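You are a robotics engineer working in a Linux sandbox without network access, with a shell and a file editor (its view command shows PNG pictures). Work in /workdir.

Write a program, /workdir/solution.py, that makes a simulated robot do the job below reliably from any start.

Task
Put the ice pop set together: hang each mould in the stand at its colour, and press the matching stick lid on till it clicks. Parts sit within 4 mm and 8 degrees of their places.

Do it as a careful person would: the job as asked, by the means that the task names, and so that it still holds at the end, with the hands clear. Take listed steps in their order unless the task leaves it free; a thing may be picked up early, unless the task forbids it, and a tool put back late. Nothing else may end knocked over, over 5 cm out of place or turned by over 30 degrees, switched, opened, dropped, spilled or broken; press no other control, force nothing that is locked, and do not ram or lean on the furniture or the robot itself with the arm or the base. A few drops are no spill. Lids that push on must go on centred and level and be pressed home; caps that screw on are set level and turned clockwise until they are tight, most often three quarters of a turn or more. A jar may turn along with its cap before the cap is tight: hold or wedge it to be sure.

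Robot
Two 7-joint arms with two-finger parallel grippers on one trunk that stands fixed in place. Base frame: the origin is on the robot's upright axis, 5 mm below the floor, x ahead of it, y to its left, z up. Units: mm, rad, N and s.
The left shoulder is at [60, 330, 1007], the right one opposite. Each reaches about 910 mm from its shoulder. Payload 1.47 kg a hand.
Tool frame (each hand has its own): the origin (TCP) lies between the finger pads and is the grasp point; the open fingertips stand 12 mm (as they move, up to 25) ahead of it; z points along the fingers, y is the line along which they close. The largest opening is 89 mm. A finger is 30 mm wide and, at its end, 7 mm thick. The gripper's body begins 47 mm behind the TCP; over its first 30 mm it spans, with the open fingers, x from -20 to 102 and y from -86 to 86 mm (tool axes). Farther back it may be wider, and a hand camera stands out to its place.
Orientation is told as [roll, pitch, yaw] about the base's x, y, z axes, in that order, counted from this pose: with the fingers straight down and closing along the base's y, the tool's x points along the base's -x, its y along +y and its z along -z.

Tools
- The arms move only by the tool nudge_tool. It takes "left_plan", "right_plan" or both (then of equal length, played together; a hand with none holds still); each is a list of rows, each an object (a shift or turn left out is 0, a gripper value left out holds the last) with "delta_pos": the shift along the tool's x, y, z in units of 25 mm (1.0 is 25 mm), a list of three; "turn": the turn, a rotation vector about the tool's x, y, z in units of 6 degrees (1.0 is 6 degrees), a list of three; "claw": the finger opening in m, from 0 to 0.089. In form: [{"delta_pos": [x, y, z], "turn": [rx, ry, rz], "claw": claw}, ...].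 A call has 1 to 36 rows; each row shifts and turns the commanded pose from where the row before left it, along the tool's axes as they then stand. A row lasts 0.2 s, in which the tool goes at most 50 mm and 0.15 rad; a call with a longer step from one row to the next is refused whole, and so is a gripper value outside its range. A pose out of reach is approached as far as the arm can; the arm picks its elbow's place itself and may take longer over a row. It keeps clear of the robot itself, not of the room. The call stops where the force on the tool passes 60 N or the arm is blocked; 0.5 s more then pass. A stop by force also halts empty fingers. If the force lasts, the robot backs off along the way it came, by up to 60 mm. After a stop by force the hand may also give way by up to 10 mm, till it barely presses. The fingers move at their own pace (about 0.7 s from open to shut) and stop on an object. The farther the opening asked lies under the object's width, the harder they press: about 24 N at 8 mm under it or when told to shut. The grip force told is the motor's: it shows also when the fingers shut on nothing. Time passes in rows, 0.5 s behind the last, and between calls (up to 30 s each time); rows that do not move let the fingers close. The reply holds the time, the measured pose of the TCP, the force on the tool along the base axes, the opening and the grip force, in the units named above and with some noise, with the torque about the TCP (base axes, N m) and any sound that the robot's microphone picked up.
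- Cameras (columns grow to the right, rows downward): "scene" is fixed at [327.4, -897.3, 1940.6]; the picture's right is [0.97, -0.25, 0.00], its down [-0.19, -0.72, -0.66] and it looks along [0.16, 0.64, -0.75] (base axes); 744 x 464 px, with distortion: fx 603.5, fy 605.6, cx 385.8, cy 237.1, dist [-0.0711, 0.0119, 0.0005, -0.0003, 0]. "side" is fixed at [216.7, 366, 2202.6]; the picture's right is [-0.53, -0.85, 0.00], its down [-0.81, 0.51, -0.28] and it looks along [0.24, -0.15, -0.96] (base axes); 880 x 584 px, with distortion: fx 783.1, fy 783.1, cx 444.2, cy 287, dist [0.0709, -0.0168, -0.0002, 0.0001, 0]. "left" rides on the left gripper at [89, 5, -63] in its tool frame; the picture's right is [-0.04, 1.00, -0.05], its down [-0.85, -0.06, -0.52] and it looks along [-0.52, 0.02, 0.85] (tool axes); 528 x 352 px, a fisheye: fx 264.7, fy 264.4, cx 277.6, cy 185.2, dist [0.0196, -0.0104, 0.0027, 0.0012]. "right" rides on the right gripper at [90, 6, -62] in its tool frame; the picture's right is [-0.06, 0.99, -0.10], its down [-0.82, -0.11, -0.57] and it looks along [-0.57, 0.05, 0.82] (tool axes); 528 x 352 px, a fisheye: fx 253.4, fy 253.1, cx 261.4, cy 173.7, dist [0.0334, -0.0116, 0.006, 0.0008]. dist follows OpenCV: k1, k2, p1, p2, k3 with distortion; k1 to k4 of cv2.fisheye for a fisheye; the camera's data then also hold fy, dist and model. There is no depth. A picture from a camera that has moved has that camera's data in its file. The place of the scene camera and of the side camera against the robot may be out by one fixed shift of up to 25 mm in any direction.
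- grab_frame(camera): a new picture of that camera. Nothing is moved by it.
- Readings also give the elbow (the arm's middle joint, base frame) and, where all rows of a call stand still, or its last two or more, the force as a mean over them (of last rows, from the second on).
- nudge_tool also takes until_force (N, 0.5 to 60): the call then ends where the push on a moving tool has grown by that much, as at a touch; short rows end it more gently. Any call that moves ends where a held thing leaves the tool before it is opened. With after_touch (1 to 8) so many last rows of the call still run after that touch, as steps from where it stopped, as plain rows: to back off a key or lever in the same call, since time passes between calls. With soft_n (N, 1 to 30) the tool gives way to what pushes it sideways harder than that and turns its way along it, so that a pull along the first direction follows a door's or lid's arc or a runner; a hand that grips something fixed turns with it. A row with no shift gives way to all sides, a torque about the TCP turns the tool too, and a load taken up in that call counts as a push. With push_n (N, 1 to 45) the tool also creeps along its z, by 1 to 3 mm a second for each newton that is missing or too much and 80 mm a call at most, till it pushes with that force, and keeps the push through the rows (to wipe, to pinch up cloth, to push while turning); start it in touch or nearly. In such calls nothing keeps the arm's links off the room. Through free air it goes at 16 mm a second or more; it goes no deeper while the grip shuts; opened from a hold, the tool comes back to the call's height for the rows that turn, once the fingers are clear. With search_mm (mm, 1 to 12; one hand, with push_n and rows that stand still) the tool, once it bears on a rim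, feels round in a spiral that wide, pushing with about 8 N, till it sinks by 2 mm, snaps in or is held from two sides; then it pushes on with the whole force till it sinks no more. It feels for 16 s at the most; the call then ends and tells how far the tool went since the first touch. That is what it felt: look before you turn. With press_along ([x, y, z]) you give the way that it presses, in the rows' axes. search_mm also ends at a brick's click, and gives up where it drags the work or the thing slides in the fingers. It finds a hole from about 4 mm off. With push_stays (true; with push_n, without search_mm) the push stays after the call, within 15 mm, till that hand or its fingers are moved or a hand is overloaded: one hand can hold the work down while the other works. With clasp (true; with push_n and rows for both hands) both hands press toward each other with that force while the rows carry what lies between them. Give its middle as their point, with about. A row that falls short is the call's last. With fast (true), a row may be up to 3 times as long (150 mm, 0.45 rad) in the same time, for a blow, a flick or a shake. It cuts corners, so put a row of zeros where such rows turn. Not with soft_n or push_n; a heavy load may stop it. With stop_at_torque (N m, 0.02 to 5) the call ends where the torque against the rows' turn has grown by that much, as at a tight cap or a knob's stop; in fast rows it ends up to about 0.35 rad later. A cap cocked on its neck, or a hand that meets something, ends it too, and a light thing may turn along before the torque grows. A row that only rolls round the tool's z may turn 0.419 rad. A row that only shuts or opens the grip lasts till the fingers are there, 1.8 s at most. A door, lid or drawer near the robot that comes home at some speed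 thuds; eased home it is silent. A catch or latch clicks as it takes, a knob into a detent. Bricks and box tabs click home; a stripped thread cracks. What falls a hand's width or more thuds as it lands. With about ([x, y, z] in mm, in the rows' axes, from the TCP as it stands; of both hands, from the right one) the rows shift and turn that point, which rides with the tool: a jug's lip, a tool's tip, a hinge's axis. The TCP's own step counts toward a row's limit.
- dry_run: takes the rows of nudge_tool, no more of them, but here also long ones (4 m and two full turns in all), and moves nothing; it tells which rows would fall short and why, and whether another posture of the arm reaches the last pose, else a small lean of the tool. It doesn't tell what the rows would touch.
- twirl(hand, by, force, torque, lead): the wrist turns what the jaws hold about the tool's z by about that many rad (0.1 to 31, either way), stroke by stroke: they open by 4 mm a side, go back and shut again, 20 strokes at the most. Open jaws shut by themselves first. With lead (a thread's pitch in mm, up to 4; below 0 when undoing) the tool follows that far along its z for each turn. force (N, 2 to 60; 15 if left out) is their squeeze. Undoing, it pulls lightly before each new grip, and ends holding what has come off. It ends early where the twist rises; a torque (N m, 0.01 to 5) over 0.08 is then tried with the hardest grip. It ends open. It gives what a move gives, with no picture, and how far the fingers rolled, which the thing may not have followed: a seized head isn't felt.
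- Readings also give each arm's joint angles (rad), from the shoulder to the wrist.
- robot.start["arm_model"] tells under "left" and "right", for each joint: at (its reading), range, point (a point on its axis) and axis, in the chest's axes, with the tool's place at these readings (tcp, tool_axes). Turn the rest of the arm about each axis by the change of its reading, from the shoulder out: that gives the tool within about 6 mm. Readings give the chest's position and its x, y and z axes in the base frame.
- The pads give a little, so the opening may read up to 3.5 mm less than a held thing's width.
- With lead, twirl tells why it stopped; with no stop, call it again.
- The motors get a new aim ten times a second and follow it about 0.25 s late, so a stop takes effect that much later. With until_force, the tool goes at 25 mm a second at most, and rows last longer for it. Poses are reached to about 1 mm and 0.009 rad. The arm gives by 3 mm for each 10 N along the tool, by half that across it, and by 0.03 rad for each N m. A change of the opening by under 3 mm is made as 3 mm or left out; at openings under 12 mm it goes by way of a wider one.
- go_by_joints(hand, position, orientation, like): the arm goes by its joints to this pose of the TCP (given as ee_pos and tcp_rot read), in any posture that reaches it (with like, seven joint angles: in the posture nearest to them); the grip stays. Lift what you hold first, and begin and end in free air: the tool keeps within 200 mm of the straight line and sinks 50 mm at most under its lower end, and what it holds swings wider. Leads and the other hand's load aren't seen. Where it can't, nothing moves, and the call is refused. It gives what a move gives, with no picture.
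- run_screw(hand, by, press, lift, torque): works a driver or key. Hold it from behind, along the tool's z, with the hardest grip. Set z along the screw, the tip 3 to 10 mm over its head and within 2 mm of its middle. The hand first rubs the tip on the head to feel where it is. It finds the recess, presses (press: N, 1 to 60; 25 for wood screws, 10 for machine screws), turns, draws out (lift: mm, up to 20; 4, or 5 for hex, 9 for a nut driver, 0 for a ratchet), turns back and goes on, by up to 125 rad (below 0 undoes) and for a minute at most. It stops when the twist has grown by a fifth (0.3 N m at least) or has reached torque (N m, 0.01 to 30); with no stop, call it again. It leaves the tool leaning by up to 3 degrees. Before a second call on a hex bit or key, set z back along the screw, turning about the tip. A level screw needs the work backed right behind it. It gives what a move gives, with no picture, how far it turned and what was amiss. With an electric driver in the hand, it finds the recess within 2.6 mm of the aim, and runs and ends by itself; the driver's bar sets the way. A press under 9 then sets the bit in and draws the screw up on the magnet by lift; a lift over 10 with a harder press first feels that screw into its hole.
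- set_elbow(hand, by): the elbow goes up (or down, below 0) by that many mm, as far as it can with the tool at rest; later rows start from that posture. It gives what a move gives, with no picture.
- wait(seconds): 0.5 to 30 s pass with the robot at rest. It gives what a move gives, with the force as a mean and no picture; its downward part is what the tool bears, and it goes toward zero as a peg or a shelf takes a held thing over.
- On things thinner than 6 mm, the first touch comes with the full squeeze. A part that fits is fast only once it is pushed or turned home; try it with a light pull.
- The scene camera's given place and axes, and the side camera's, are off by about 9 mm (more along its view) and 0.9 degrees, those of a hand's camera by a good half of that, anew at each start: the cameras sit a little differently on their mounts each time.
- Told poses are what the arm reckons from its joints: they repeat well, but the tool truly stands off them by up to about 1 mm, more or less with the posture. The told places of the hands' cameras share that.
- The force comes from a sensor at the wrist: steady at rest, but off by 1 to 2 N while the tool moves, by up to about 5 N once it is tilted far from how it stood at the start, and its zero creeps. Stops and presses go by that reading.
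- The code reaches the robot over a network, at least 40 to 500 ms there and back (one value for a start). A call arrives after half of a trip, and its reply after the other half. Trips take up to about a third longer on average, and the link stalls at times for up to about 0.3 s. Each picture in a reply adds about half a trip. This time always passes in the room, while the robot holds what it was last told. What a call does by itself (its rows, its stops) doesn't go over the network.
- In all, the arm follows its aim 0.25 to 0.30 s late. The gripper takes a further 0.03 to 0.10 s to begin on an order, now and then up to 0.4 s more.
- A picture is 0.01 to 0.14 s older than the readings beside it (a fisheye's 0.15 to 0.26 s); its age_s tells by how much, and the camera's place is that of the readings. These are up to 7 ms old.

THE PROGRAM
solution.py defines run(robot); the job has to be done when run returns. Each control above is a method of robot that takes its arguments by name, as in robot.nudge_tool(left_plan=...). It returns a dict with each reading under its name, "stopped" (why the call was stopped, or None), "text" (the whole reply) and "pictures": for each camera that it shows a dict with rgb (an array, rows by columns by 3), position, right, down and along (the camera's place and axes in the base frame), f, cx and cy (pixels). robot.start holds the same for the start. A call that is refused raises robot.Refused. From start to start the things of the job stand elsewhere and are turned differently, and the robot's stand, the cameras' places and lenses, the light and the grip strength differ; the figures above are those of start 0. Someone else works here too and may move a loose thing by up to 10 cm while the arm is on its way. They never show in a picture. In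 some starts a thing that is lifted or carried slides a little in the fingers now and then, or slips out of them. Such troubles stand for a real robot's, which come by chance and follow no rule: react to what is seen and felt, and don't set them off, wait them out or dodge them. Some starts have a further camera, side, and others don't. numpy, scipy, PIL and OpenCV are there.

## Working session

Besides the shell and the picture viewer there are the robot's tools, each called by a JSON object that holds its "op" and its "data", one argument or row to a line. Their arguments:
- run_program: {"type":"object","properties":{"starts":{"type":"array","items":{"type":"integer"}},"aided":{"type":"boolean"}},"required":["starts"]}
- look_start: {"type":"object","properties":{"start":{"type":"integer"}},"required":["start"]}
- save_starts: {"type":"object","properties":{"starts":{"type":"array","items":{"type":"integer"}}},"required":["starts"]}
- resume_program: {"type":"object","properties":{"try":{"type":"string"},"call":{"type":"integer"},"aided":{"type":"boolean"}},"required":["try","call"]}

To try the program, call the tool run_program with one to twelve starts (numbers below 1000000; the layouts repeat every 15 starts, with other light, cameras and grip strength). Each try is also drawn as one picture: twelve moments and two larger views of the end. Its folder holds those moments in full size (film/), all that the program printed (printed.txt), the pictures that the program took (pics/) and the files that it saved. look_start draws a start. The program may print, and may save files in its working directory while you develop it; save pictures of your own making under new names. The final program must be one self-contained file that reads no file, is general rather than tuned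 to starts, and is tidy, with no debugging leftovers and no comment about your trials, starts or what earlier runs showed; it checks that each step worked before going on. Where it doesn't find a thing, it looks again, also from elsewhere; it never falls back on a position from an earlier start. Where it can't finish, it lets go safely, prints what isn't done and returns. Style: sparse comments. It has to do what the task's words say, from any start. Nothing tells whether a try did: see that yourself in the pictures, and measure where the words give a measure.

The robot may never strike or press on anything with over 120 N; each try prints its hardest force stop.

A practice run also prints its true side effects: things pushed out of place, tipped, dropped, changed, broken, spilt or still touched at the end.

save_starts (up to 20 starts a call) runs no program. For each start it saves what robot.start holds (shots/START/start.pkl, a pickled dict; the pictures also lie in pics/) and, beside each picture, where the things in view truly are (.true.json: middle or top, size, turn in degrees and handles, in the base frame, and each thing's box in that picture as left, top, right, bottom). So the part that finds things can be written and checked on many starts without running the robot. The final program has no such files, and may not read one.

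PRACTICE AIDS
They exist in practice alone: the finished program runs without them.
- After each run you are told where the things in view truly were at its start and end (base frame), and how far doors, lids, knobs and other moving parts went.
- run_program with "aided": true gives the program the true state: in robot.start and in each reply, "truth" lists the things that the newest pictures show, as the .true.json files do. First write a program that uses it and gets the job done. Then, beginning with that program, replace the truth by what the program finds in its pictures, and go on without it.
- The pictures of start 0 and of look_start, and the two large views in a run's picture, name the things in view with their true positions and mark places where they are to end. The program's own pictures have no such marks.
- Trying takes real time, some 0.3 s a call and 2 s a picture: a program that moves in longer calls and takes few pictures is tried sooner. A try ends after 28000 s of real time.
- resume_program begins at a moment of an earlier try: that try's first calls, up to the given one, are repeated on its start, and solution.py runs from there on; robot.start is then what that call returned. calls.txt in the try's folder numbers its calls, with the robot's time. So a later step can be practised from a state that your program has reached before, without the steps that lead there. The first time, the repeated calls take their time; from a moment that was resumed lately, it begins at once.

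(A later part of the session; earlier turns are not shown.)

```bash
cd /workdir && ls && wc -l src/*.py && cat src/80_job.py
```

```text
__pycache__
dev
pics
runs
shots
solution.py
src
src_v1
src_v2
src_v3
start0
view
   137 src/10_geom.py
    75 src/20_kin.py
   139 src/30_shapes.py
   146 src/40_vision.py
   388 src/45_sight.py
    73 src/50_room.py
   342 src/60_plan.py
   130 src/70_rig.py
   511 src/80_job.py
  1941 total
# ---------------------------------------------------------------- the job

WORKSPACE = (380, -720, 710), (1050, 750, 880)
# for the left hand, mirrored for the right: camera place, point looked at, bearing of the camera side
SURVEY = (((560, 330, 1230), (600, 300), 0), ((450, 60, 1200), (680, 180), -135), ((730, 50, 1190), (780, 150), -70),
          ((830, 330, 1220), (800, 300), 0), ((710, 600, 1190), (760, 420), 60), ((680, 430, 1200), (530, 580), 70),
          ((480, 350, 1200), (500, 620), 80), ((460, 620, 1200), (680, 400), 110))
ATTEMPTS, HARDEST_PRESS = 6, 48


class Job:
    def __init__(self, robot):
        self.sight = Sight()
        self.rig = Rig(robot, self.sight)
        self.planner = Planner(self.sight, self.rig.arms)
        self.parts, self.placed = self.sight.parts, self.sight.placed
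        self.setbacks = dict.fromkeys(self.parts, 0)

    # -------- moving through free air

    def way_to(self, hand, target, opening=None):
        rig = self.rig
        load = rig.loads[hand].part if hand in rig.loads else None
        spheres = rig.spheres(hand, max(opening or 0, rig.opening(hand)))
        return self.planner.path(hand, rig.tool(hand), target, spheres, load, rig.body(OTHER[hand]))

    def unwind(self, hand, pose):
        """Takes the arm into its usual posture, high above a pose."""
        high = self.planner.raised(hand, pose, 1170)
        legs = self.way_to(hand, high)
        if not self.rig.can_follow(hand, *legs):
            legs = [[self.planner.raised(hand, self.rig.tool(hand), 1170)]]
        self.rig.follow(hand, *legs)
        if min(self.rig.tool(hand)[2, 3], high[2, 3]) > 1020:
            self.rig.swing_to(hand, high)

    def travel(self, hand, target, opening=None, onward=()):
        """Goes to a pose, in a posture from which the onward poses can be reached too."""
        rig = self.rig
        roomy = frame(leaning(0, 0), (620, 300 * SIDE[hand], 1170))
        for spot in (rig.tool(hand), target, roomy, None):
            any_posture = spot is None or hand in rig.loads
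            legs = self.way_to(hand, target, opening)
            if (any_posture or not rig.wound_up(hand)) and rig.can_follow(hand, *legs, [target, *onward]):
                if rig.follow(hand, *legs, opening=opening):
                    break
                if alike(rig.tool(hand), target, 8, 0.05) and (any_posture or not rig.wound_up(hand)):
                    return
            elif spot is not None:
                with suppress(Stuck):
                    self.unwind(hand, spot)
        raise Stuck(f"the {hand} hand cannot get to where it is needed")

    def park(self, hand):
        pose = frame(leaning(0.6 * SIDE[hand], 0), (420, 570 * SIDE[hand], 1140))
        if gap(self.rig.tool(hand), pose)[0] > 40:
            self.travel(hand, pose)

    def make_room(self, hand):
        if OTHER[hand] not in self.rig.loads:
            self.park(OTHER[hand])

    # -------- looking

    def picture(self, hand):
        """A view in which the hand's own load counts as part of the hand."""
        view = self.rig.view(hand)
        if hand in self.rig.loads:
            view.open &= ~ndimage.maximum_filter(self.sight.covered([self.rig.loads[hand].part], view), 15)
        return view

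    def sweep(self):
        views = []
        for hand in HANDS:
            mount, mirror = self.rig.mounts[hand], np.array([1, SIDE[hand], 1])
            self.park(OTHER[hand])
            for eye, aim, side in SURVEY:
                axes = leaning(np.radians(side) * SIDE[hand], 0)
                axes = swing(axes @ mount[:3, 2], unit((np.r_[aim, 745] - eye) * mirror)) @ axes
                with suppress(Stuck):
                    self.travel(hand, frame(axes, eye * mirror - axes @ mount[:3, 3]), None if hand in self.rig.loads else 89)
                views.append(self.picture(hand))
        return views

    def aim(self, hand, thing, centre, distance, taken, aside=0):
        rig = self.rig
        opening = None if hand in rig.loads else 60
        self.travel(hand, self.planner.viewpoint(hand, rig.mounts[hand], rig.spheres(hand, opening), rig.body(OTHER[hand]),
                                                 thing, centre, distance, taken, aside), opening)

    def look(self, hand, thing, centre, distance, asides, views=()):
        """Adds pictures of a place to the views, each from another side."""
        views = list(views)
        self.make_room(hand)
        for aside in asides:
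            with suppress(Stuck):
                self.aim(hand, thing, centre, distance, [view.eye for view in views], aside)
            views.append(self.picture(hand))
        return views

    def nearest_hand(self, point):
        return min(self.rig.loads or HANDS, key=lambda hand: norm(point - self.rig.arms[hand].shoulder))

    def survey(self):
        sight, rig = self.sight, self.rig
        for hand in HANDS:
            rig.follow(hand, [shifted(rig.tool(hand), (1160 - rig.tool(hand)[2, 3]) * UP)])
        for hand in sorted(HANDS, key=lambda hand: -SIDE[hand] * rig.tool(hand)[1, 3]):
            rig.swing_to(hand, frame(leaning(0.3 * SIDE[hand], 0), (440, 450 * SIDE[hand], 1160)))
        for _ in range(3):
            views = self.sweep()
            stand = sight.find(sight.stand, views, WORKSPACE)
            if stand.match > 0.4:
                break
        else:
            raise Trouble("the stand is nowhere to be seen")
        sight.accept(sight.stand, stand, views)
        sight.table = stand.pose[2, 3]
        for things in ([sight.rest, *sight.moulds.values()], [sight.rest, *self.parts]):
            sight.adjust(sight.others(), views, (8, 6, 4, 3, 2), calibrate=True)
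            sight.find_all([thing for thing in things if thing.match < SURE + 0.1], views, WORKSPACE)
        self.planner.prepare(views)
        for hand in reversed(HANDS):
            shoulder = rig.arms[hand].shoulder
            thing = min(sight.others(), key=lambda t: max(norm(sight.middle(t) - shoulder), 850) - 100 * t.match - 90 * (t is sight.stand))
            views += self.look(hand, thing, sight.middle(thing), 230, (0.6, -0.6, 0))
        sight.adjust(sight.others(), views, (5, 4, 3, 2, 2), calibrate=True)

    def locate(self, thing, again=True):
        """Looks for a thing where it was last seen, then round about there, then all over the table."""
        sight, fit = self.sight, thing.at(None)
        if thing.pose is not None:
            centre = sight.middle(thing)
            hand = self.nearest_hand(centre)
            views = self.look(hand, thing, centre, 190 + thing.shape.radius / 2, (0, 0))
            fits = [thing.at(thing.pose)] + ([thing.at(sight.goal(thing))] if thing in self.parts else [])
            sight.adjust(fits, views, (7, 4, 3, 2))
            fit = max(fits, key=sight.credit)
            if fit.match < SURE:
                views = self.look(hand, thing, centre, 260, (0,), views)
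                sight.refresh(views, thing)
                sight.adjust([fit], views, (4, 3, 2))
                fit = max(fit, sight.find(thing, views, sight.around(centre, 150)), key=sight.credit)
            if sight.credit(fit) > LIKELY:
                sight.accept(thing, fit, views)
                sight.refresh(views, thing)
                if not again or norm(sight.middle(thing) - centre) < 60:
                    return
            elif again:
                views = self.look(hand, thing, centre, 420, (0, 0, 0, 0))
                sight.refresh(views, thing)
                fit = sight.find(thing, views, sight.around(centre, 300))
        if again and sight.credit(fit) < LIKELY:
            views = self.sweep()
            sight.refresh(views, thing)
            fit = max(fit, sight.find(thing, views, WORKSPACE), key=sight.credit)
        if not again or fit.pose is None:
            raise Trouble(f"the {thing} is nowhere to be seen")
        sight.accept(thing, fit, views)
        self.locate(thing, again=False)

    def inspect(self, hand, views):
        """Finds out whether and how the load has slid in the fingers; tells whether it could be made out."""
        sight, load, tool = self.sight, self.rig.loads[hand], self.rig.tool(hand)

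        def fitted(pose, spans, slack):
            fit = load.part.at(pose)
            sight.adjust([fit], views, spans, slack=(tool, slack))
            return fit

        def freely(pose):
            return fitted(pose, (8, 6, 4, 3, 2, 1.5), [5, 1, 5, 0.015 * len(views), 0.12, 0.015 * len(views)])

        best = kept = fitted(tool @ load.pose, (2, 1.5), [0.6, 0.5, 0.6, 0.008, 0.012, 0.008])
        if kept.share < 0.85 or not load.sure:
            fits = [freely(kept.pose)]
            if max(kept.share, fits[0].share) < SURE:
                slides, pads = grid(range(-24, 25, 8), np.linspace(-0.8, 0.8, 9), range(-24, 25, 8)), frame(origin=15 * UP)
                slid = tool @ pads @ frame(rot(slides * EY), slides * [1, 0, 1]) @ inverse(pads) @ load.pose
                blobs = {view: sight.blob(load.part, view, sight.middle(kept)) for view in views}
                for twist in (0, 0.3, -0.3)[:2 * len(views) - 1]:
                    poses = slid @ frame(rot(twist * UP))
                    misfit = sight.misfit(poses, [(load.part.shape.marks, load.part.colour)], views, blobs)
                    fits += [freely(pose) for pose in poses[np.argsort(misfit + norm(slides * [1, 40, 1]) / 60)[:4]]]
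            fit = max(fits, key=lambda fit: fit.match - 0.2 * gap(fit.pose, kept.pose)[1])
            margin = 0.12 if load.sure or len(views) == 1 else 0.03
            if min(fit.share - kept.share, fit.match - kept.match) > margin and fit.share > LIKELY:
                best, load.sure = fit, False
        load.pose, load.part.pose = inverse(tool) @ best.pose, best.pose
        load.sure |= len(views) > 1 and best.match > LIKELY
        return best.share > 0.35

    def seated(self, part, views):
        fit = part.at(self.sight.goal(part))
        self.sight.adjust([fit], views, (5, 3, 2), slack=(frame(), [1, 1, 3, 0.03, 0.03, 0.05]))
        return fit.share > 0.45 and alike(fit.pose, self.sight.goal(part), 5, 0.14)

    def both_views(self):
        return [self.rig.view(hand) for hand in HANDS]

    # -------- handling parts

    def grasp(self, hand, part, grip, turn):
        """Takes a part from where it lies or from the other hand; tells whether it was still there."""
        rig = self.rig
        giver = OTHER[hand] if OTHER[hand] in rig.loads else None
        self.make_room(hand)
        tool = part.pose @ turn @ grip.pose
        self.travel(hand, backed(tool, STANDOFF), grip.opening, [tool, shifted(tool, 50 * UP)])
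        if giver:
            if not self.inspect(giver, self.both_views()):
                raise Trouble(f"the {part} cannot be made out in the {giver} hand")
        elif not self.sight.confirm(part, [rig.view(hand)], LIKELY / (1 + self.setbacks[part] / 2)):
            return False
        tool = part.pose @ turn @ grip.pose
        rig.follow(hand, [backed(tool, STANDOFF - 8)])
        rig.follow(hand, [tool], pace=0.12, until_force=6)
        if gap(rig.tool(hand), tool)[0] > 5:
            rig.follow(hand, [backed(tool, STANDOFF)], pace=0.5)
            raise Trouble(f"the fingers met something on their way to the {part}")
        rig.jaws(hand, 0)
        if not -4.5 < rig.opening(hand) - grip.width < 3.5:
            self.let_go(hand, max(grip.opening, rig.opening(hand) + 8))
            raise Trouble(f"the fingers did not close on the {part} as they should")
        part.base = None
        if giver:
            del rig.loads[giver]
        rig.loads[hand] = Load(part, inverse(rig.tool(hand)) @ part.pose @ turn, abs(turn[0, 1]) < 0.1,
                               rig.opening(hand), grip.final)
        if giver:
            self.let_go(giver)
            self.park(giver)
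        else:
            self.lift(hand)
        self.inspect(hand, [rig.view(hand)])
        return True

    def push_clear(self, part, hand, tool, shift):
        """Slides a lying part over the table with the fingertips."""
        rig = self.rig
        self.make_room(hand)
        self.travel(hand, shifted(backed(tool, 20), 35 * UP), PUSHER, [tool, shifted(tool, shift)])
        if not rig.follow(hand, [tool], pace=0.12, until_force=4):
            rig.follow(hand, [shifted(tool, shift)], pace=0.12, until_force=4)
            part.pose = shifted(part.pose, 0.8 * (rig.tool(hand) - tool)[:3, 3])
        rig.follow(hand, [shifted(backed(rig.tool(hand), 20), 35 * UP - 5 * unit(shift))], pace=0.4)

    def lift(self, hand):
        rig = self.rig
        part = rig.loads[hand].part
        part.pose = rig.tool(hand) @ rig.loads[hand].pose
        way = self.planner.way_out(hand, part, rig.tool(hand))
        if rig.follow(hand, way, pace=0.3, until_force=9) and rig.follow(hand, way[1:], pace=0.3, until_force=9):
            self.let_go(hand)
            raise Trouble(f"the {part} is caught on something")

    def let_go(self, hand, opening=None):
        rig = self.rig
        rig.loads.pop(hand, None)
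        rig.jaws(hand, opening or rig.opening(hand) + PLAY - 3)
        rig.follow(hand, [shifted(backed(rig.tool(hand), 52), 12 * UP)], pace=0.4)

    def carry(self, hand, pose, above=0):
        tool = pose @ inverse(self.rig.loads[hand].pose)
        self.travel(hand, shifted(tool, above * UP), onward=[tool])

    def steer(self, hand, pose, **options):
        return self.rig.follow(hand, [pose @ inverse(self.rig.loads[hand].pose)], **options)

    def set_down(self, hand, pose):
        self.make_room(hand)
        self.carry(hand, pose, 35)
        self.inspect(hand, [self.rig.view(hand)])
        if not self.steer(hand, shifted(pose, 15 * UP), pace=0.3, until_force=5):
            self.steer(hand, shifted(pose, -4 * UP), pace=0.05, until_force=3)
        self.let_go(hand)

    def set_down_anywhere(self, hand):
        """Puts a load on the table as nearly as the grip allows in a pose in which it stays put."""
        load, planner = self.rig.loads[hand], self.planner
        poses = planner.lay_bys(load.part)
        for tilt, roll in ((0, 0), (0, 90), (31 if load.part.kind == "lid" else 85, 0), (85, 90)):
            turned = poses @ frame(rot(np.radians(tilt) * EY) @ rot(np.radians(roll) * UP))
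            lowest = apply(turned[0], load.part.shape.skin * self.sight.scale)[:, 2].min()
            turned = shifted(turned, (self.sight.table - lowest) * UP)
            costs = planner.rate(hand, load.part, turned, [load.grip])[..., 0]
            if costs.min() < 12:
                spot, way = np.unravel_index(costs.argmin(), costs.shape)
                return self.set_down(hand, either_way(turned[spot])[way])
        spot = poses[norm(poses[:, :3, 3] - self.rig.arms[hand].shoulder).argmin(), :3, 3]
        self.carry(hand, frame(load.part.pose[:3, :3], spot + 130 * UP))
        self.steer(hand, shifted(load.part.pose, -150 * UP), pace=0.12, until_force=4)
        return self.let_go(hand)

    def best_goal(self, hand):
        """The place of the load, turned the way that suits the grip on it."""
        load = self.rig.loads[hand]
        goals = np.array(either_way(self.sight.goal(load.part)))
        costs = self.planner.rate(hand, load.part, shifted(goals[:1], 4 * UP), [load.grip]).ravel()
        if costs.min() > 22:
            raise Trouble(f"the {load.part} cannot go into its place the way it sits in the fingers")
        return goals[np.argmin(costs + [2 * gap(goal, load.part.pose)[1] for goal in goals])]

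    def line_up(self, hand, height):
        """Holds the load level and centred at a height over its place; gives that place, or None if it is far off."""
        sight, part = self.sight, self.rig.loads[hand].part
        for _ in range(4):
            views = self.both_views()
            if not self.inspect(hand, views):
                return None
            if not sight.confirm(sight.stand, views, 0.62):
                sight.refresh(views, part)
                if height > 40 and not sight.confirm(sight.stand, views, 0.62):
                    self.locate(sight.stand)
                return None
            goal = self.best_goal(hand)
            off = gap(part.pose, shifted(goal, height * UP))
            if off[0] > height / 2 or off[1] > height / 100:
                return None
            self.steer(hand, shifted(goal, height * UP), pace=0.4)
            if off[0] < 5 and off[1] < 0.08:
                return goal
        return None

    def put_in_place(self, hand, goal):
        rig, sight, part = self.rig, self.sight, self.rig.loads[hand].part
        hover = sight.scale * (COLLAR if part.kind == "mould" else STICK) + 28
        for _ in range(4):
            self.carry(hand, goal, hover)
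            with suppress(Stuck):
                self.aim(OTHER[hand], part, sight.middle(part), 220, [(rig.tool(hand) @ rig.mounts[hand])[:3, 3]])
            place = self.line_up(hand, hover)
            if place is not None and (self.hang if part.kind == "mould" else self.press_on)(hand, place):
                self.let_go(hand)
                part.pose = place
                if part.kind == "mould" and not self.seated(part, self.both_views()):
                    break
                self.placed.add(part)
                return
            rise = goal[2, 3] + hover - part.pose[2, 3]
            if rise > 25:
                self.steer(hand, shifted(part.pose, rise * UP), pace=0.3)
            goal, rig.loads[hand].sure = self.best_goal(hand), False
            self.make_room(hand)
        raise Trouble(f"the {part} did not go into its place")

    def hang(self, hand, place):
        part = self.rig.loads[hand].part
        if not self.steer(hand, shifted(place, 8 * UP), pace=0.12, until_force=4):
            self.steer(hand, shifted(place, -3 * UP), pace=0.04, until_force=3)
        return part.pose[2, 3] - place[2, 3] < 25

    def press_on(self, hand, place):
        part = self.rig.loads[hand].part
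        if self.steer(hand, shifted(place, 19 * UP), pace=0.12, until_force=4):
            return False
        place = self.line_up(hand, 18)
        if place is None:
            return False
        if self.push_home(hand, place):
            return True
        # without a click, the lid is on only if it lifts its mould
        self.steer(hand, shifted(part.pose, 25 * UP), pace=0.2)
        views, mould = self.both_views(), self.sight.moulds[part.colour]
        stays, comes = (sum(self.sight.agreement(mould.at(shifted(mould.pose, rise * UP)), view) for view in views)
                        for rise in (0, 25))
        if comes > stays + 0.3:
            self.push_home(hand, place)
        return comes > stays + 0.3

    def push_home(self, hand, place):
        """Feels out the line on which a lid takes no side force and presses it along that; tells whether it clicked."""
        rig = self.rig
        part, clicks, unloaded = rig.loads[hand].part, rig.clicks, rig.force(hand)
        self.steer(hand, shifted(place, -4 * UP), pace=0.04, until_force=3)
        axes, pushed, force, more = rig.tool(hand)[:3, :3], np.zeros(3), np.zeros(3), HARDEST_PRESS
        while pushed[2] > -27 and more > 20:
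            step = np.r_[np.clip(0.25 * force[:2], -1.5, 1.5), -3]
            pushed += step
            rig.play(hand, [frame(origin=step @ axes)])
            force = rig.force(hand) - unloaded
            astray = force[2] > 12 and part.pose[2, 3] - place[2, 3] > 7
            more = 5 if astray or rig.clicks > clicks else max(HARDEST_PRESS - force[2], 5)
        step = 2 * unit(pushed + 0.25 * force * [1, 1, 0]) @ axes
        rig.play(hand, [frame(origin=step)] * 26, until_force=more)
        for _ in range(12):
            if (rig.force(hand) - unloaded)[2] > 7:
                rig.play(hand, [frame(origin=-2 * step)])
        return rig.clicks > clicks

    def move(self, part, aside=False):
        """Takes a part to its place, or out of the way, changing grip as often as needed."""
        sight, planner = self.sight, self.planner
        for attempt in range(5):
            hold = [item for hand, load in self.rig.loads.items() for item in (hand, load.grip)]
            if not hold:
                self.locate(part)
                astray = norm(sight.middle(part) - sight.middle(part.at(sight.goal(part))))
                if part.kind == "mould" and astray < 3.5 and part.pose[2, 2] > 0.99:
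                    self.placed.add(part)
                    return
            goals = planner.lay_bys(part) if aside else sight.goal(part)[None]
            cost, legs = planner.route(part, goals, self.setbacks[part], *hold)
            hand, grip, turn = legs[0][:3]
            lying = not hold and sight.middle(part)[2] < sight.table + 33
            if lying and attempt < 3 and planner.rate(hand, part, part.pose[None] @ turn, [grip])[0, 0, 0] > 7:
                shove = planner.shove(part, self.setbacks[part])
                if shove:
                    self.push_clear(part, *shove)
                    continue
            if cost > 40 + 30 * self.setbacks[part] * (not hold):
                raise Trouble(f"no hand can get at the {part} and take it to its place")
            for hand, grip, turn, pose, place in legs:
                if hand not in self.rig.loads and not self.grasp(hand, part, grip, turn):
                    break
                {"air": self.carry, "table": self.set_down, "goal": self.put_in_place}[place](hand, pose)
            else:
                if aside or part in self.placed:
                    return
        raise Trouble(f"the {part} does not get any nearer to its place")

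    # -------- the order of work

    def next_part(self):
        waiting = [part for part in self.parts if part not in self.placed and self.setbacks[part] < ATTEMPTS]
        waiting = ([part for part in waiting if part.kind == "mould"]
                   or [part for part in waiting if self.sight.moulds[part.colour] in self.placed])

        def rank(part):
            if part.pose is None:
                return np.inf
            reach = min(norm(self.sight.goal(part)[:3, 3] - arm.shoulder) for arm in self.rig.arms.values())
            access = self.planner.access(part, part.pose[None])[0]
            above = self.planner.clearance(self.sight.place(part, part.shape.skin) + 14 * UP, part).min()
            covered = part.pose[2, 2] < 0.9 and above < 1
            return 300 * (self.setbacks[part] // 2 + covered) + 25 * min(access, 30) - reach

        return min(waiting, key=rank, default=None)

    def clear_place(self, part):
        """Makes sure that the place of a part is ready for it, and moves any loose part that lies there."""
        sight = self.sight
        if self.setbacks[part] > 1 and self.placed:
            self.review()
            if part.kind == "lid" and sight.moulds[part.colour] not in self.placed:
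                raise Trouble(f"the {part} has no mould to go on")
        if part.kind == "mould":
            way_in = sight.place(part.at(self.sight.goal(part)), part.shape.skin) + np.array([0, 70])[:, None, None] * UP
            for other in sight.others(part):
                if other in self.parts and other not in self.placed and sight.distance(other, way_in).min() < 0:
                    self.move(other, aside=True)

    def review(self):
        """Looks at the stand and takes any part that does not sit in its place off the list of those done."""
        sight = self.sight
        self.locate(sight.stand)
        centre = sight.middle(sight.stand) + 50 * UP
        views = self.look(self.nearest_hand(centre), sight.stand, centre, 260, (0, 0, 0))
        if not sight.confirm(sight.stand, views, LIKELY):
            raise Trouble("the stand has moved")
        for mould, lid in zip(sight.moulds.values(), sight.lids.values()):
            top = lid if lid in self.placed else mould
            if top in self.placed and not self.seated(top, views):
                print(f"The {top} does not sit in its place.")
                self.placed.discard(top)
                self.setbacks[top] += ATTEMPTS if top is lid else 1

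    def free_hands(self):
        for _ in range(3):
            for hand in list(self.rig.loads):
                with suppress(Trouble):
                    self.set_down_anywhere(hand)

    def work(self):
        self.survey()
        for _ in range(len(self.parts) * ATTEMPTS):
            held = [load.part for load in self.rig.loads.values()]
            part = held[0] if held else self.next_part()
            try:
                if part:
                    if not held:
                        self.clear_place(part)
                    self.move(part)
                else:
                    self.review()
                    if not self.next_part():
                        return
            except Trouble as trouble:
                print(f"Setback: {trouble}.")
                if part:
                    self.setbacks[part] += 1
                if held:
                    self.free_hands()

    def finish(self):
        self.free_hands()
        for hand in sorted(HANDS, key=lambda hand: self.rig.tool(hand)[2, 3]):
            with suppress(Trouble):
                self.park(hand)
        left_over = [str(part) for part in self.parts if part not in self.placed]
        print(f"Not done: {', '.join(left_over)}." if left_over else "All moulds hang in the stand with their lids on.")


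def run(robot):
    job = Job(robot)
    try:
        job.work()
    except Trouble as trouble:
        print(f"Cannot go on: {trouble}.")
    finally:
        job.finish()
```

```bash
cd /workdir && cat src/60_plan.py
```

```text
# ---------------------------------------------------------------- planning

PLAY, STANDOFF, PUSHER = 17, 50, 14


class Grip:
    """A way to hold a part: the tool's pose in the part's frame. A final grip can put it in its place."""

    def __init__(self, pose, width, cost=0.0, final=False):
        self.pose, self.width, self.cost, self.final = pose, width, cost, final
        self.opening = width + PLAY
        self.lean = np.degrees(np.arccos(np.clip(-pose[2, 2], -1, 1)))
        self.spheres = hand_spheres(self.opening)
        radii = self.spheres[:, 3]
        small, large = self.spheres[(radii < 2) | (abs(radii - 8.5) < 1)], self.spheres[(radii > 10) & (radii < 40)]
        self.spheres[radii < 7, 2] += tip_ahead(width) - tip_ahead(self.opening)
        self.swept = np.concatenate([self.spheres, *(some - [0, 0, back, 0] for some, count in ((small, 5), (large, 2))
                                                     for back in np.linspace(STANDOFF, 0, count, endpoint=False))])


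def list_grips(kind, scale):
    def make(axis, lean, width, cost, depth, floor=None, height=None):
        sin, cos, sideways = np.sin(np.radians(lean)), np.cos(np.radians(lean)), np.cross(UP, axis)
        z = sideways * sin - UP * cos
        beyond = min(depth - 15 * abs(cos), (11 if kind == "mould" or floor is None else 7) * ramp(abs(lean), 0, 40))
        tip = height * scale - beyond * cos / abs(sin) if floor is None else floor + 15 * abs(sin)
        origin = sideways * np.sign(lean) * beyond + UP * tip - z * tip_ahead(width * scale)
        return Grip(frame(np.stack([np.cross(axis, z), axis, z], 1), origin), width * scale, cost, floor is not None)

    def by_rim(axis, side):
        width = (PLUG + TRAY) * scale
        origin = EY * (11.5 * scale + 17.5) + side * (tip_ahead(width) - 6)
        return Grip(frame(np.stack([np.cross(side, axis), axis, -side], 1), origin), width, 3)

    def both(*values):
        return [sign * value for value in values for sign in (1, -1)]

    if kind == "mould":
        floor = COLLAR_TOP * scale + 1.5
        return ([make(EX, lean, 27.2, 0, 99, floor) for lean in range(-40, 81, 10)]
                + [make(EY, lean, 51.6, 0.5, 99, floor) for lean in range(-40, 81, 10)]
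                + [make(EY, lean, 51.6, 2.5, 11, floor) for lean in (70, 80)]
                + [make(EY, lean, 50, 0.5, 10, height=36) for lean in both(65, 75, 90, 105)]
                + [make(EY, lean, 48.5, 1, 10, height=22) for lean in both(125, 140)])
    floor = TRAY * scale + 3
    return ([make(EX, lean, 8.2, 0, 99, floor) for lean in range(-90, 91, 10)]
            + [make(EY, lean, 22.6, 0.3, 99, floor) for lean in range(-80, 81, 10)]
            + [make(EY, lean, 22.6, cost, depth, floor) for lean in both(30, 40, 50, 60, 70)
               for cost, depth in ((1, 11), (3, 6))]
            + [make(EY, lean, 60.3, 0.5, 13, height=1) for lean in both(55, 70, 90, 110, 125)]
            + [make(EY, lean, 13, cost, depth, height=-30) for lean in both(80, 100, 125, 150)
               for cost, depth in ((1, 14), (2.5, 7))]
            + [by_rim(axis, side) for axis in both(UP) for side in both(EX)])


@cache
def clash(a, b):
    """The cost of two hands holding a part at once, with the second grip either way round."""
    if a.final == b.final:
        return np.inf, np.inf
    first = np.c_[apply(a.pose, a.spheres[:, :3]), a.spheres[:, 3]]
    clear = apart(apply(np.array(either_way(frame())) @ b.pose, b.spheres[:, :3]), b.spheres[:, 3], first)
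    return np.where(clear > 5, 2 * ramp(clear, 14, 5), np.inf)


class Planner:
    """Chooses hands, grips, places to change grip at, viewpoints and paths."""

    def __init__(self, sight, arms):
        self.sight, self.arms, self.clutter = sight, arms, None

    def prepare(self, views):
        sight = self.sight
        self.clutter = Clutter(sight, views)
        self.grips = {kind: list_grips(kind, sight.scale) for kind in ("mould", "lid")}
        feet = np.concatenate([sight.place(thing, thing.shape.marks)[:, :2] for thing in sight.others()])
        self.area = cv2.convexHull(feet.astype(np.float32))

    def clearance(self, points, skip, within=110):
        clear = np.full(points.shape[:-1], 130.0)
        for thing in self.sight.others(skip):
            corners = self.sight.place(thing, thing.shape.skin)
            near = ((points > corners.min(0) - within) & (points < corners.max(0) + within)).all(-1)
            clear[near] = np.minimum(clear[near], self.sight.distance(thing, points[near]))
        return clear

    def margins(self, centres, radii, skip, within):
        """How far each set of spheres stays from the things of the job, the table and the clutter."""
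        margins = np.full((3, len(centres)), 999.0)
        if self.clutter:
            radii = radii + 6 * (radii > 10)
            slim = np.minimum(radii, 25 + radii / 2)
            margins[0] = (self.clearance(centres, skip, within + slim[..., None]) - slim).min(-1)
            margins[1] = (centres[..., 2] - slim).min(-1) - self.sight.table
            margins[2] = (self.clutter.distance(centres) - radii).min(-1)
        return margins

    def with_arm(self, hand, tools, joints, spheres):
        """Centres and radii of the spheres of a hand at tool poses, and of the arm behind it."""
        _, limbs, girth = self.arms[hand].forward(joints)
        girth = np.broadcast_to(girth, spheres.shape[:-2] + girth.shape)
        return np.concatenate([apply(tools, spheres[..., :3]), limbs], 1), np.concatenate([spheres[..., 3], girth], -1)

    def crowding(self, centres, radii, skip, spare=0):
        """A cost for each set of spheres that grows as they come near anything."""
        things, table, clutter = self.margins(centres, radii, skip, spare + 20) - spare
        return (3 * ramp(things, 7, 1) ** 2 + 3 * np.maximum(1 - things, 0)
                + ramp(table, 6, 2) + 8 * np.maximum(1.5 - table, 0)
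                + 2 * ramp(clutter, 25, 0) ** 2 + 0.3 * np.maximum(-clutter, 0))

    def rate(self, hand, part, poses, grips, in_air=False):
        """The cost of each grip on the part at each pose, either way round: [pose, way, grip]."""
        tools = np.stack(either_way(poses), 1)[:, :, None] @ np.array([grip.pose for grip in grips])
        shape, tools = tools.shape[:3], tools.reshape(-1, 4, 4)
        spheres, arm = np.array([grip.swept for grip in grips]), self.arms[hand]
        likely = (tools[:, 2, 2] < 0.1) & (SIDE[hand] * tools[:, 1, 2] < -0.45) if in_air else tools[:, 2, 2] < -0.1
        likely = np.flatnonzero(likely & (norm(tools[:, :3, 3] - 260 * tools[:, :3, 2] - arm.shoulder) < 740))
        costs = np.full(len(tools), np.inf)
        for batch in np.array_split(likely, 1 + len(likely) // 1000) if len(likely) else []:
            joints, cost = arm.solve(tools[batch])
            for nearby in (80 * UP, -STANDOFF * tools[batch, :3, 2]):
                cost = np.maximum(cost, arm.solve(shifted(tools[batch], nearby))[1] - 0.3)
            batch, joints, cost = (values[np.isfinite(cost)] for values in (batch, joints, cost))
            if len(batch):
                body = self.with_arm(hand, tools[batch], joints, spheres[batch % len(grips)])
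                costs[batch] = cost + self.crowding(*body, part, 8 * in_air)
        return costs.reshape(shape)

    def access(self, part, poses):
        """The cost of the best grip on a part at each pose."""
        return np.min([self.rate(hand, part, poses, self.grips[part.kind]) for hand in HANDS], (0, 2, 3))

    def inside(self, points):
        """How far points lie within the patch of table on which the set stood."""
        return np.array([cv2.pointPolygonTest(self.area, (x, y), True) for x, y, _ in points])

    def ways_clear(self, part):
        """The likeliest shifts over the table that bring a lying part into the open, with their costs."""
        sight = self.sight
        bearing, length = grid(np.radians(np.arange(0, 360, 15)), [40, 70, 105, 150]).T
        shifts = length[:, None] * np.c_[np.cos(bearing), np.sin(bearing), 0 * bearing]
        trail = sight.place(part, part.shape.skin) + np.linspace(0 * shifts, shifts, 9)[1:, :, None]
        rubs = ramp(np.minimum(self.clearance(trail, part), self.clutter.distance(trail) - 5).min(2), 8, -8) ** 2
        access = np.max([self.access(part, shifted(part.pose, share * shifts)) for share in (0.85, 1)], 0)
        costs = (length * (0.01 + rubs.mean(0)) + 12 * np.log1p(np.minimum(access, 300) / 4)
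                 + 0.15 * np.maximum(-40 - self.inside(sight.middle(part) + shifts), 0)
                 + 3 * sight.random.random(len(shifts)))
        best = np.argsort(costs)
        best = best[np.sort(np.unique(bearing[best], return_index=True)[1])[:8]]
        return zip(shifts[best], costs[best])

    def shove(self, part, setbacks=0):
        """A hand, its pose with the fingertips beside a lying part, and a shift that pushes the part into the open."""
        sight, spheres, options = self.sight, hand_spheres(PUSHER), []
        heart = sight.place(part, part.shape.heart[None])[0]
        skin = sight.place(part, part.shape.skin) - heart
        turn, lean, back, aside = grid(np.radians([0, 90, 180, 270]), np.linspace(-1, 1, 7), [21, 32], [-9, 0, 9]).T
        for shift, cost in self.ways_clear(part):
            ahead, across = unit(shift), unit(np.cross(UP, shift))
            rear = (skin[abs(skin @ across) < 20] @ ahead).min()
            tips = heart + np.outer(rear - back, ahead) + np.outer(aside, across)
            tips[:, 2] = sight.table + 8 + 15 * abs(np.sin(lean))
            axes = np.array([leaning(*angles) for angles in zip(np.arctan2(shift[1], shift[0]) + turn, lean)])
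            tools, strokes = backed(frame(axes, tips), tip_ahead(PUSHER)), shift + np.outer(back - 15, ahead)
            for hand in HANDS:
                effort = abs(lean) + abs(aside) / 9
                for poses, skip in ((shifted(backed(tools, 20), 35 * UP), None), (tools, None),
                                    (shifted(tools, strokes / 2), part), (shifted(tools, strokes), part)):
                    joints, strain = self.arms[hand].solve(poses)
                    effort += (strain + self.crowding(*self.with_arm(hand, poses, joints, spheres), skip)) / 2
                best = effort.argmin()
                if effort[best] < 10 + 3 * setbacks:
                    options.append((cost + effort[best], (hand, tools[best], strokes[best])))
        return min(options + [(60, None)], key=lambda option: option[0])[1]

    def lay_bys(self, part):
        """Poses on free parts of the table in which the part stays put."""
        sight = self.sight
        points = grid(range(400, 900, 20), range(-600, 601, 20), [sight.table + 25])
        room = np.min([self.clearance(points + z * UP, part, 130) for z in (-20, 35)] + [self.clutter.distance(points)], 0)
        far = np.max([norm(points - arm.shoulder) for arm in self.arms.values()], 0)
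        merit = room - 5 * np.maximum(80 - room, 0) - 0.3 * np.maximum(far - 700, 0)
        merit += 10 * np.minimum(self.inside(points) - 15, 0)
        spots = []
        while len(spots) < 5 and (not spots or merit.max() > -40):
            spots.append(points[merit.argmax()])
            merit[norm(points - spots[-1]) < 120] = -np.inf
        tilt, turn = (78, 360) if part.kind == "lid" else (0, 180)
        turns = rot(np.radians(np.arange(0, turn, 22.5))[:, None] * UP) @ rot(np.radians(tilt) * EY)
        lowest = sight.scale * (part.shape.skin @ turns[0][2]).min()
        return frame(turns, np.array(spots)[:, None] - (25 + lowest) * UP).reshape(-1, 4, 4)

    def meetings(self):
        """Poses in the air between the arms, to pass a part from hand to hand."""
        spots = grid([520, 620], [-70, 0, 70], self.sight.table + np.array([170, 240]))
        return frame(Rotation.random(720, random_state=0).as_matrix(), np.tile(spots, (60, 1)))

    def route(self, part, goals, setbacks=0, holder=None, held=None):
        """The cheapest way to one of the goals: its cost, and its legs up to where the part is next let go.

        A leg is (hand, grip, turn of the part's frame that the grip counts from, pose to reach, kind of place).
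        A part that a holder has in a grip already gets another grip first."""
        grips = self.grips[part.kind] + ([held] if holder else [])
        placing = len(goals) == 1

        def rate(poses, in_air=False):
            return np.array([self.rate(hand, part, poses, grips, in_air) for hand in HANDS])

        hold = np.array([grip.cost for grip in grips]) + setbacks * self.sight.random.random((2, len(grips)))
        lean = np.array([grip.lean if grip.final else np.inf for grip in grips]) / 45
        twists = np.radians([0, 14, -14, 28, -28])
        turns = frame(rot(twists[:, None] * UP))
        start, end = rate(part.pose @ turns) + 22 * abs(twists)[:, None, None], rate(goals)
        if placing:
            end += 0.7 * lean ** 2 + 0.5 * lean ** 6 if part.kind == "lid" else 0.3 * lean ** 2
        if holder:
            start[:], end[..., -1] = np.inf, np.inf
            start[HANDS.index(holder), 0, 0, -1] = 0
        to_go = [hold + end.min((1, 2))]
        if (start + to_go[0][:, None, None]).min() > 6:
            lay_bys, meetings = self.lay_bys(part), self.meetings()
            clashes = np.array([[clash(a, b) for b in grips] for a in grips]).swapaxes(1, 2)
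            on_table, in_air = rate(lay_bys), rate(meetings, True)
            passing = np.array([[(in_air[h, :, 0, g, None, None] + in_air[1 - h]).min(0) for g in range(len(grips))]
                                for h in (0, 1)]) + clashes + 5
            for _ in range(3):
                onward = (on_table + to_go[-1][:, None, None]).min((0, 2, 3))
                by_table = (on_table + onward[:, None, None]).min((1, 2)) + 5
                by_air = (passing + to_go[-1][::-1, None, None]).min((2, 3))
                to_go.append(hold + np.minimum(by_table, by_air))
        totals = np.array([start + cost[:, None, None] for cost in to_go])
        changes, h, twist, way, g = least(totals)
        legs, turn = [], either_way(turns[twist])[way]
        while changes:
            by_air = passing[h, g] + to_go[changes - 1][1 - h]
            by_table = on_table[h, :, :, g] + (on_table + to_go[changes - 1][:, None, None]).min((0, 2, 3))[:, None] + 5
            if by_table.min() <= by_air.min():
                spot, turned = least(by_table)
                return totals.min(), legs + [(HANDS[h], grips[g], turn, either_way(lay_bys[spot])[turned], "table")]
            next_way, next_g = least(by_air)
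            meeting = meetings[(in_air[h, :, 0, g] + in_air[1 - h, :, next_way, next_g]).argmin()]
            legs.append((HANDS[h], grips[g], turn, meeting, "air"))
            changes, h, turn, g = changes - 1, 1 - h, either_way(frame())[next_way], next_g
        spot, turned = least(end[h, :, :, g])
        return totals.min(), legs + [(HANDS[h], grips[g], turn, either_way(goals[spot])[turned], "goal" if placing else "table")]

    def way_out(self, hand, part, tool):
        """Tool poses that lift a part clear of what it stands in or lies against."""
        sight = self.sight
        skin = sight.place(part, part.shape.skin)
        tops = [sight.place(other, other.shape.skin)[:, 2].max() for other in sight.others(part)
                if sight.distance(other, skin).min() < 25]
        rise = max(tops + [sight.table + 25]) + 15 - skin[:, 2].min()
        slides = [0 * UP]
        if part.pose[2, 2] < 0.9:
            slides += [rot(a * UP) @ [d, 0, 7] for d in (15, 40) for a in np.radians(np.arange(0, 360, 30))]
        spheres = hand_spheres(30)
        best = None
        for slide in slides:
            shifts = np.r_[np.linspace(0 * UP, slide, 4)[1:], np.linspace(slide, [*slide[:2], max(rise, 30)], 12)[1:]]
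            poses = shifted(tool, shifts)
            cost = (ramp(self.clearance(skin + shifts[:, None], part).min(1), 5, -4).sum() + norm(slide) / 60
                    + 0.3 * self.crowding(apply(poses, spheres[:, :3]), spheres[:, 3], part).sum()
                    + 5 * np.isinf(self.arms[hand].solve(poses)[1]).sum())
            if best is None or cost < best[0]:
                best = cost, poses[[2, -1]]
        return best[1]

    def viewpoint(self, hand, mount, spheres, other, thing, centre, distance, taken, aside):
        """A tool pose, clear of the other arm's spheres, from which the camera sees a place well and from a new side."""
        arm = self.arms[hand]
        outward = np.arctan2(*(centre - arm.shoulder)[1::-1])
        aim = rot(aside * EX) @ unit([-0.36, 0, 1])
        options = grid(np.radians([8, 25, 42, 55, 66]), outward + np.radians(np.arange(0, 360, 30)),
                       outward + np.array([-1.2, -0.6, 0, 0.6, 1.2]), distance * np.array([1, 1.3, 1.7, 2.3]))
        slant, bearing, side, away = options.T
        toward = np.c_[np.sin(slant) * np.cos(bearing), np.sin(slant) * np.sin(bearing), -np.cos(slant)]
        axes = rot(side[:, None] * UP) @ leaning(0, 0)
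        axes, eyes = swing(axes @ aim, toward) @ axes, centre - toward * away[:, None]
        poses = frame(axes, eyes - axes @ mount[:3, 3])
        joints, costs = arm.solve(poses)
        costs = 1.5 * costs + 3 * away / distance + 0.3 * slant ** 2
        for eye in taken:
            costs += 4 * ramp(toward @ unit(centre - eye), np.cos(0.9), 1) + norm(eyes - eye) / 500 / len(taken)
        best = np.argsort(costs)[:400]
        centres, radii = self.with_arm(hand, poses[best], joints[best], spheres)
        room = apart(centres, radii, np.r_[other, other[other[:, 3] > 15] - [0, 0, 90, 0]])
        costs[best] += self.crowding(centres, radii, None, 30) + 20 * ramp(room, 70, 0) ** 2
        best = best[np.argsort(costs[best])[:80]]
        points = self.sight.place(thing, thing.shape.marks) - self.sight.middle(thing) + centre
        for i in best:
            costs[i] += 6 * (self.sight.hidden(points, thing, eyes[i]) | screened(points, other, eyes[i])).mean()
            costs[i] += 3 * ramp(self.clutter.distance(np.linspace(centre, eyes[i], 20)).min(), 25, 0)
        return poses[best[costs[best].argmin()]]

    def raised(self, hand, pose, level):
        """A pose lifted toward a level as far as the arm reaches, and drawn inward only if need be."""
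        arm = self.arms[hand]
        inward = unit((arm.shoulder - pose[:3, 3]) * [1, 1, 0])
        share, back = grid([1, 0.8, 0.6, 0.4, 0.2, 0], [0, 0.2, 0.5]).T
        poses = shifted(pose, max(level - pose[2, 3], 0) * share[:, None] * (UP + back[:, None] * inward))
        return poses[np.isfinite(arm.solve(poses)[1]).argmax()]

    def crossing(self, hand, ends, tuck):
        """Poses between two others, at least as high as these, along which the joints turn evenly."""
        arm = self.arms[hand]
        first, last = arm.solve(ends)[0]
        t = np.linspace(0, 1, 3 + int(norm(last - first) / 0.04))[:, None]
        poses = arm.forward(first + (last - first) * t)[0]
        poses = shifted(poses, np.c_[1 - t, t] @ (ends - poses[[0, -1]])[:, :3, 3])
        poses = shifted(poses, tuck * np.sin(np.pi * t) * unit(arm.shoulder - poses[:, :3, 3]))
        poses[:, 2, 3] = np.maximum(poses[:, 2, 3], np.c_[1 - t, t] @ ends[:, 2, 3])
        poses[[0, -1]] = ends
        return poses

    def path(self, hand, tool, target, spheres, load, other):
        """Three legs of tool poses (up, across, down) to a target, clear of things and of the other arm's spheres."""
        arm = self.arms[hand]
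        low, high = sorted((tool[2, 3], target[2, 3]))
        levels = np.unique(np.minimum([low, low + 50, low + 100, high + 20, high + 70, high + 140, 1160], 1200))
        best = None
        for tuck, level in itertools.product((0, 70, 160), levels):
            vias = np.array([self.raised(hand, end, level) for end in (tool, target)])
            legs = [straight(tool, vias[0]), self.crossing(hand, vias, tuck), straight(vias[1], target)]
            poses = np.concatenate(legs)
            joints, strain = arm.solve(poses)
            centres, radii = self.with_arm(hand, poses, joints, spheres)
            things, table, clutter = self.margins(centres, radii, load, 45)
            risk = (ramp(things, 45, 10) ** 2 + 3 * np.maximum(10 - np.minimum(things, table), 0)
                    + 2 * ramp(clutter, 50, 0) ** 2 + 0.5 * np.maximum(-clutter, 0)
                    + 10 * ramp(apart(centres, radii, other), 40, -20) ** 2 + 0.5 * np.isinf(strain))
            lengths = norm(np.diff(centres[:, :len(spheres)], axis=0)).max(1)
            cost = lengths @ (risk[1:] + 0.05)
            if best is None or cost < best[0]:
                best = cost, legs, things
            if cost < 0.05 * lengths.sum() + 8:
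                break
        if best[2].min() < min(best[2][0], best[2][-1], 3) - 3:
            raise Stuck(f"there is no clear way for the {hand} hand")
        return best[1]
```

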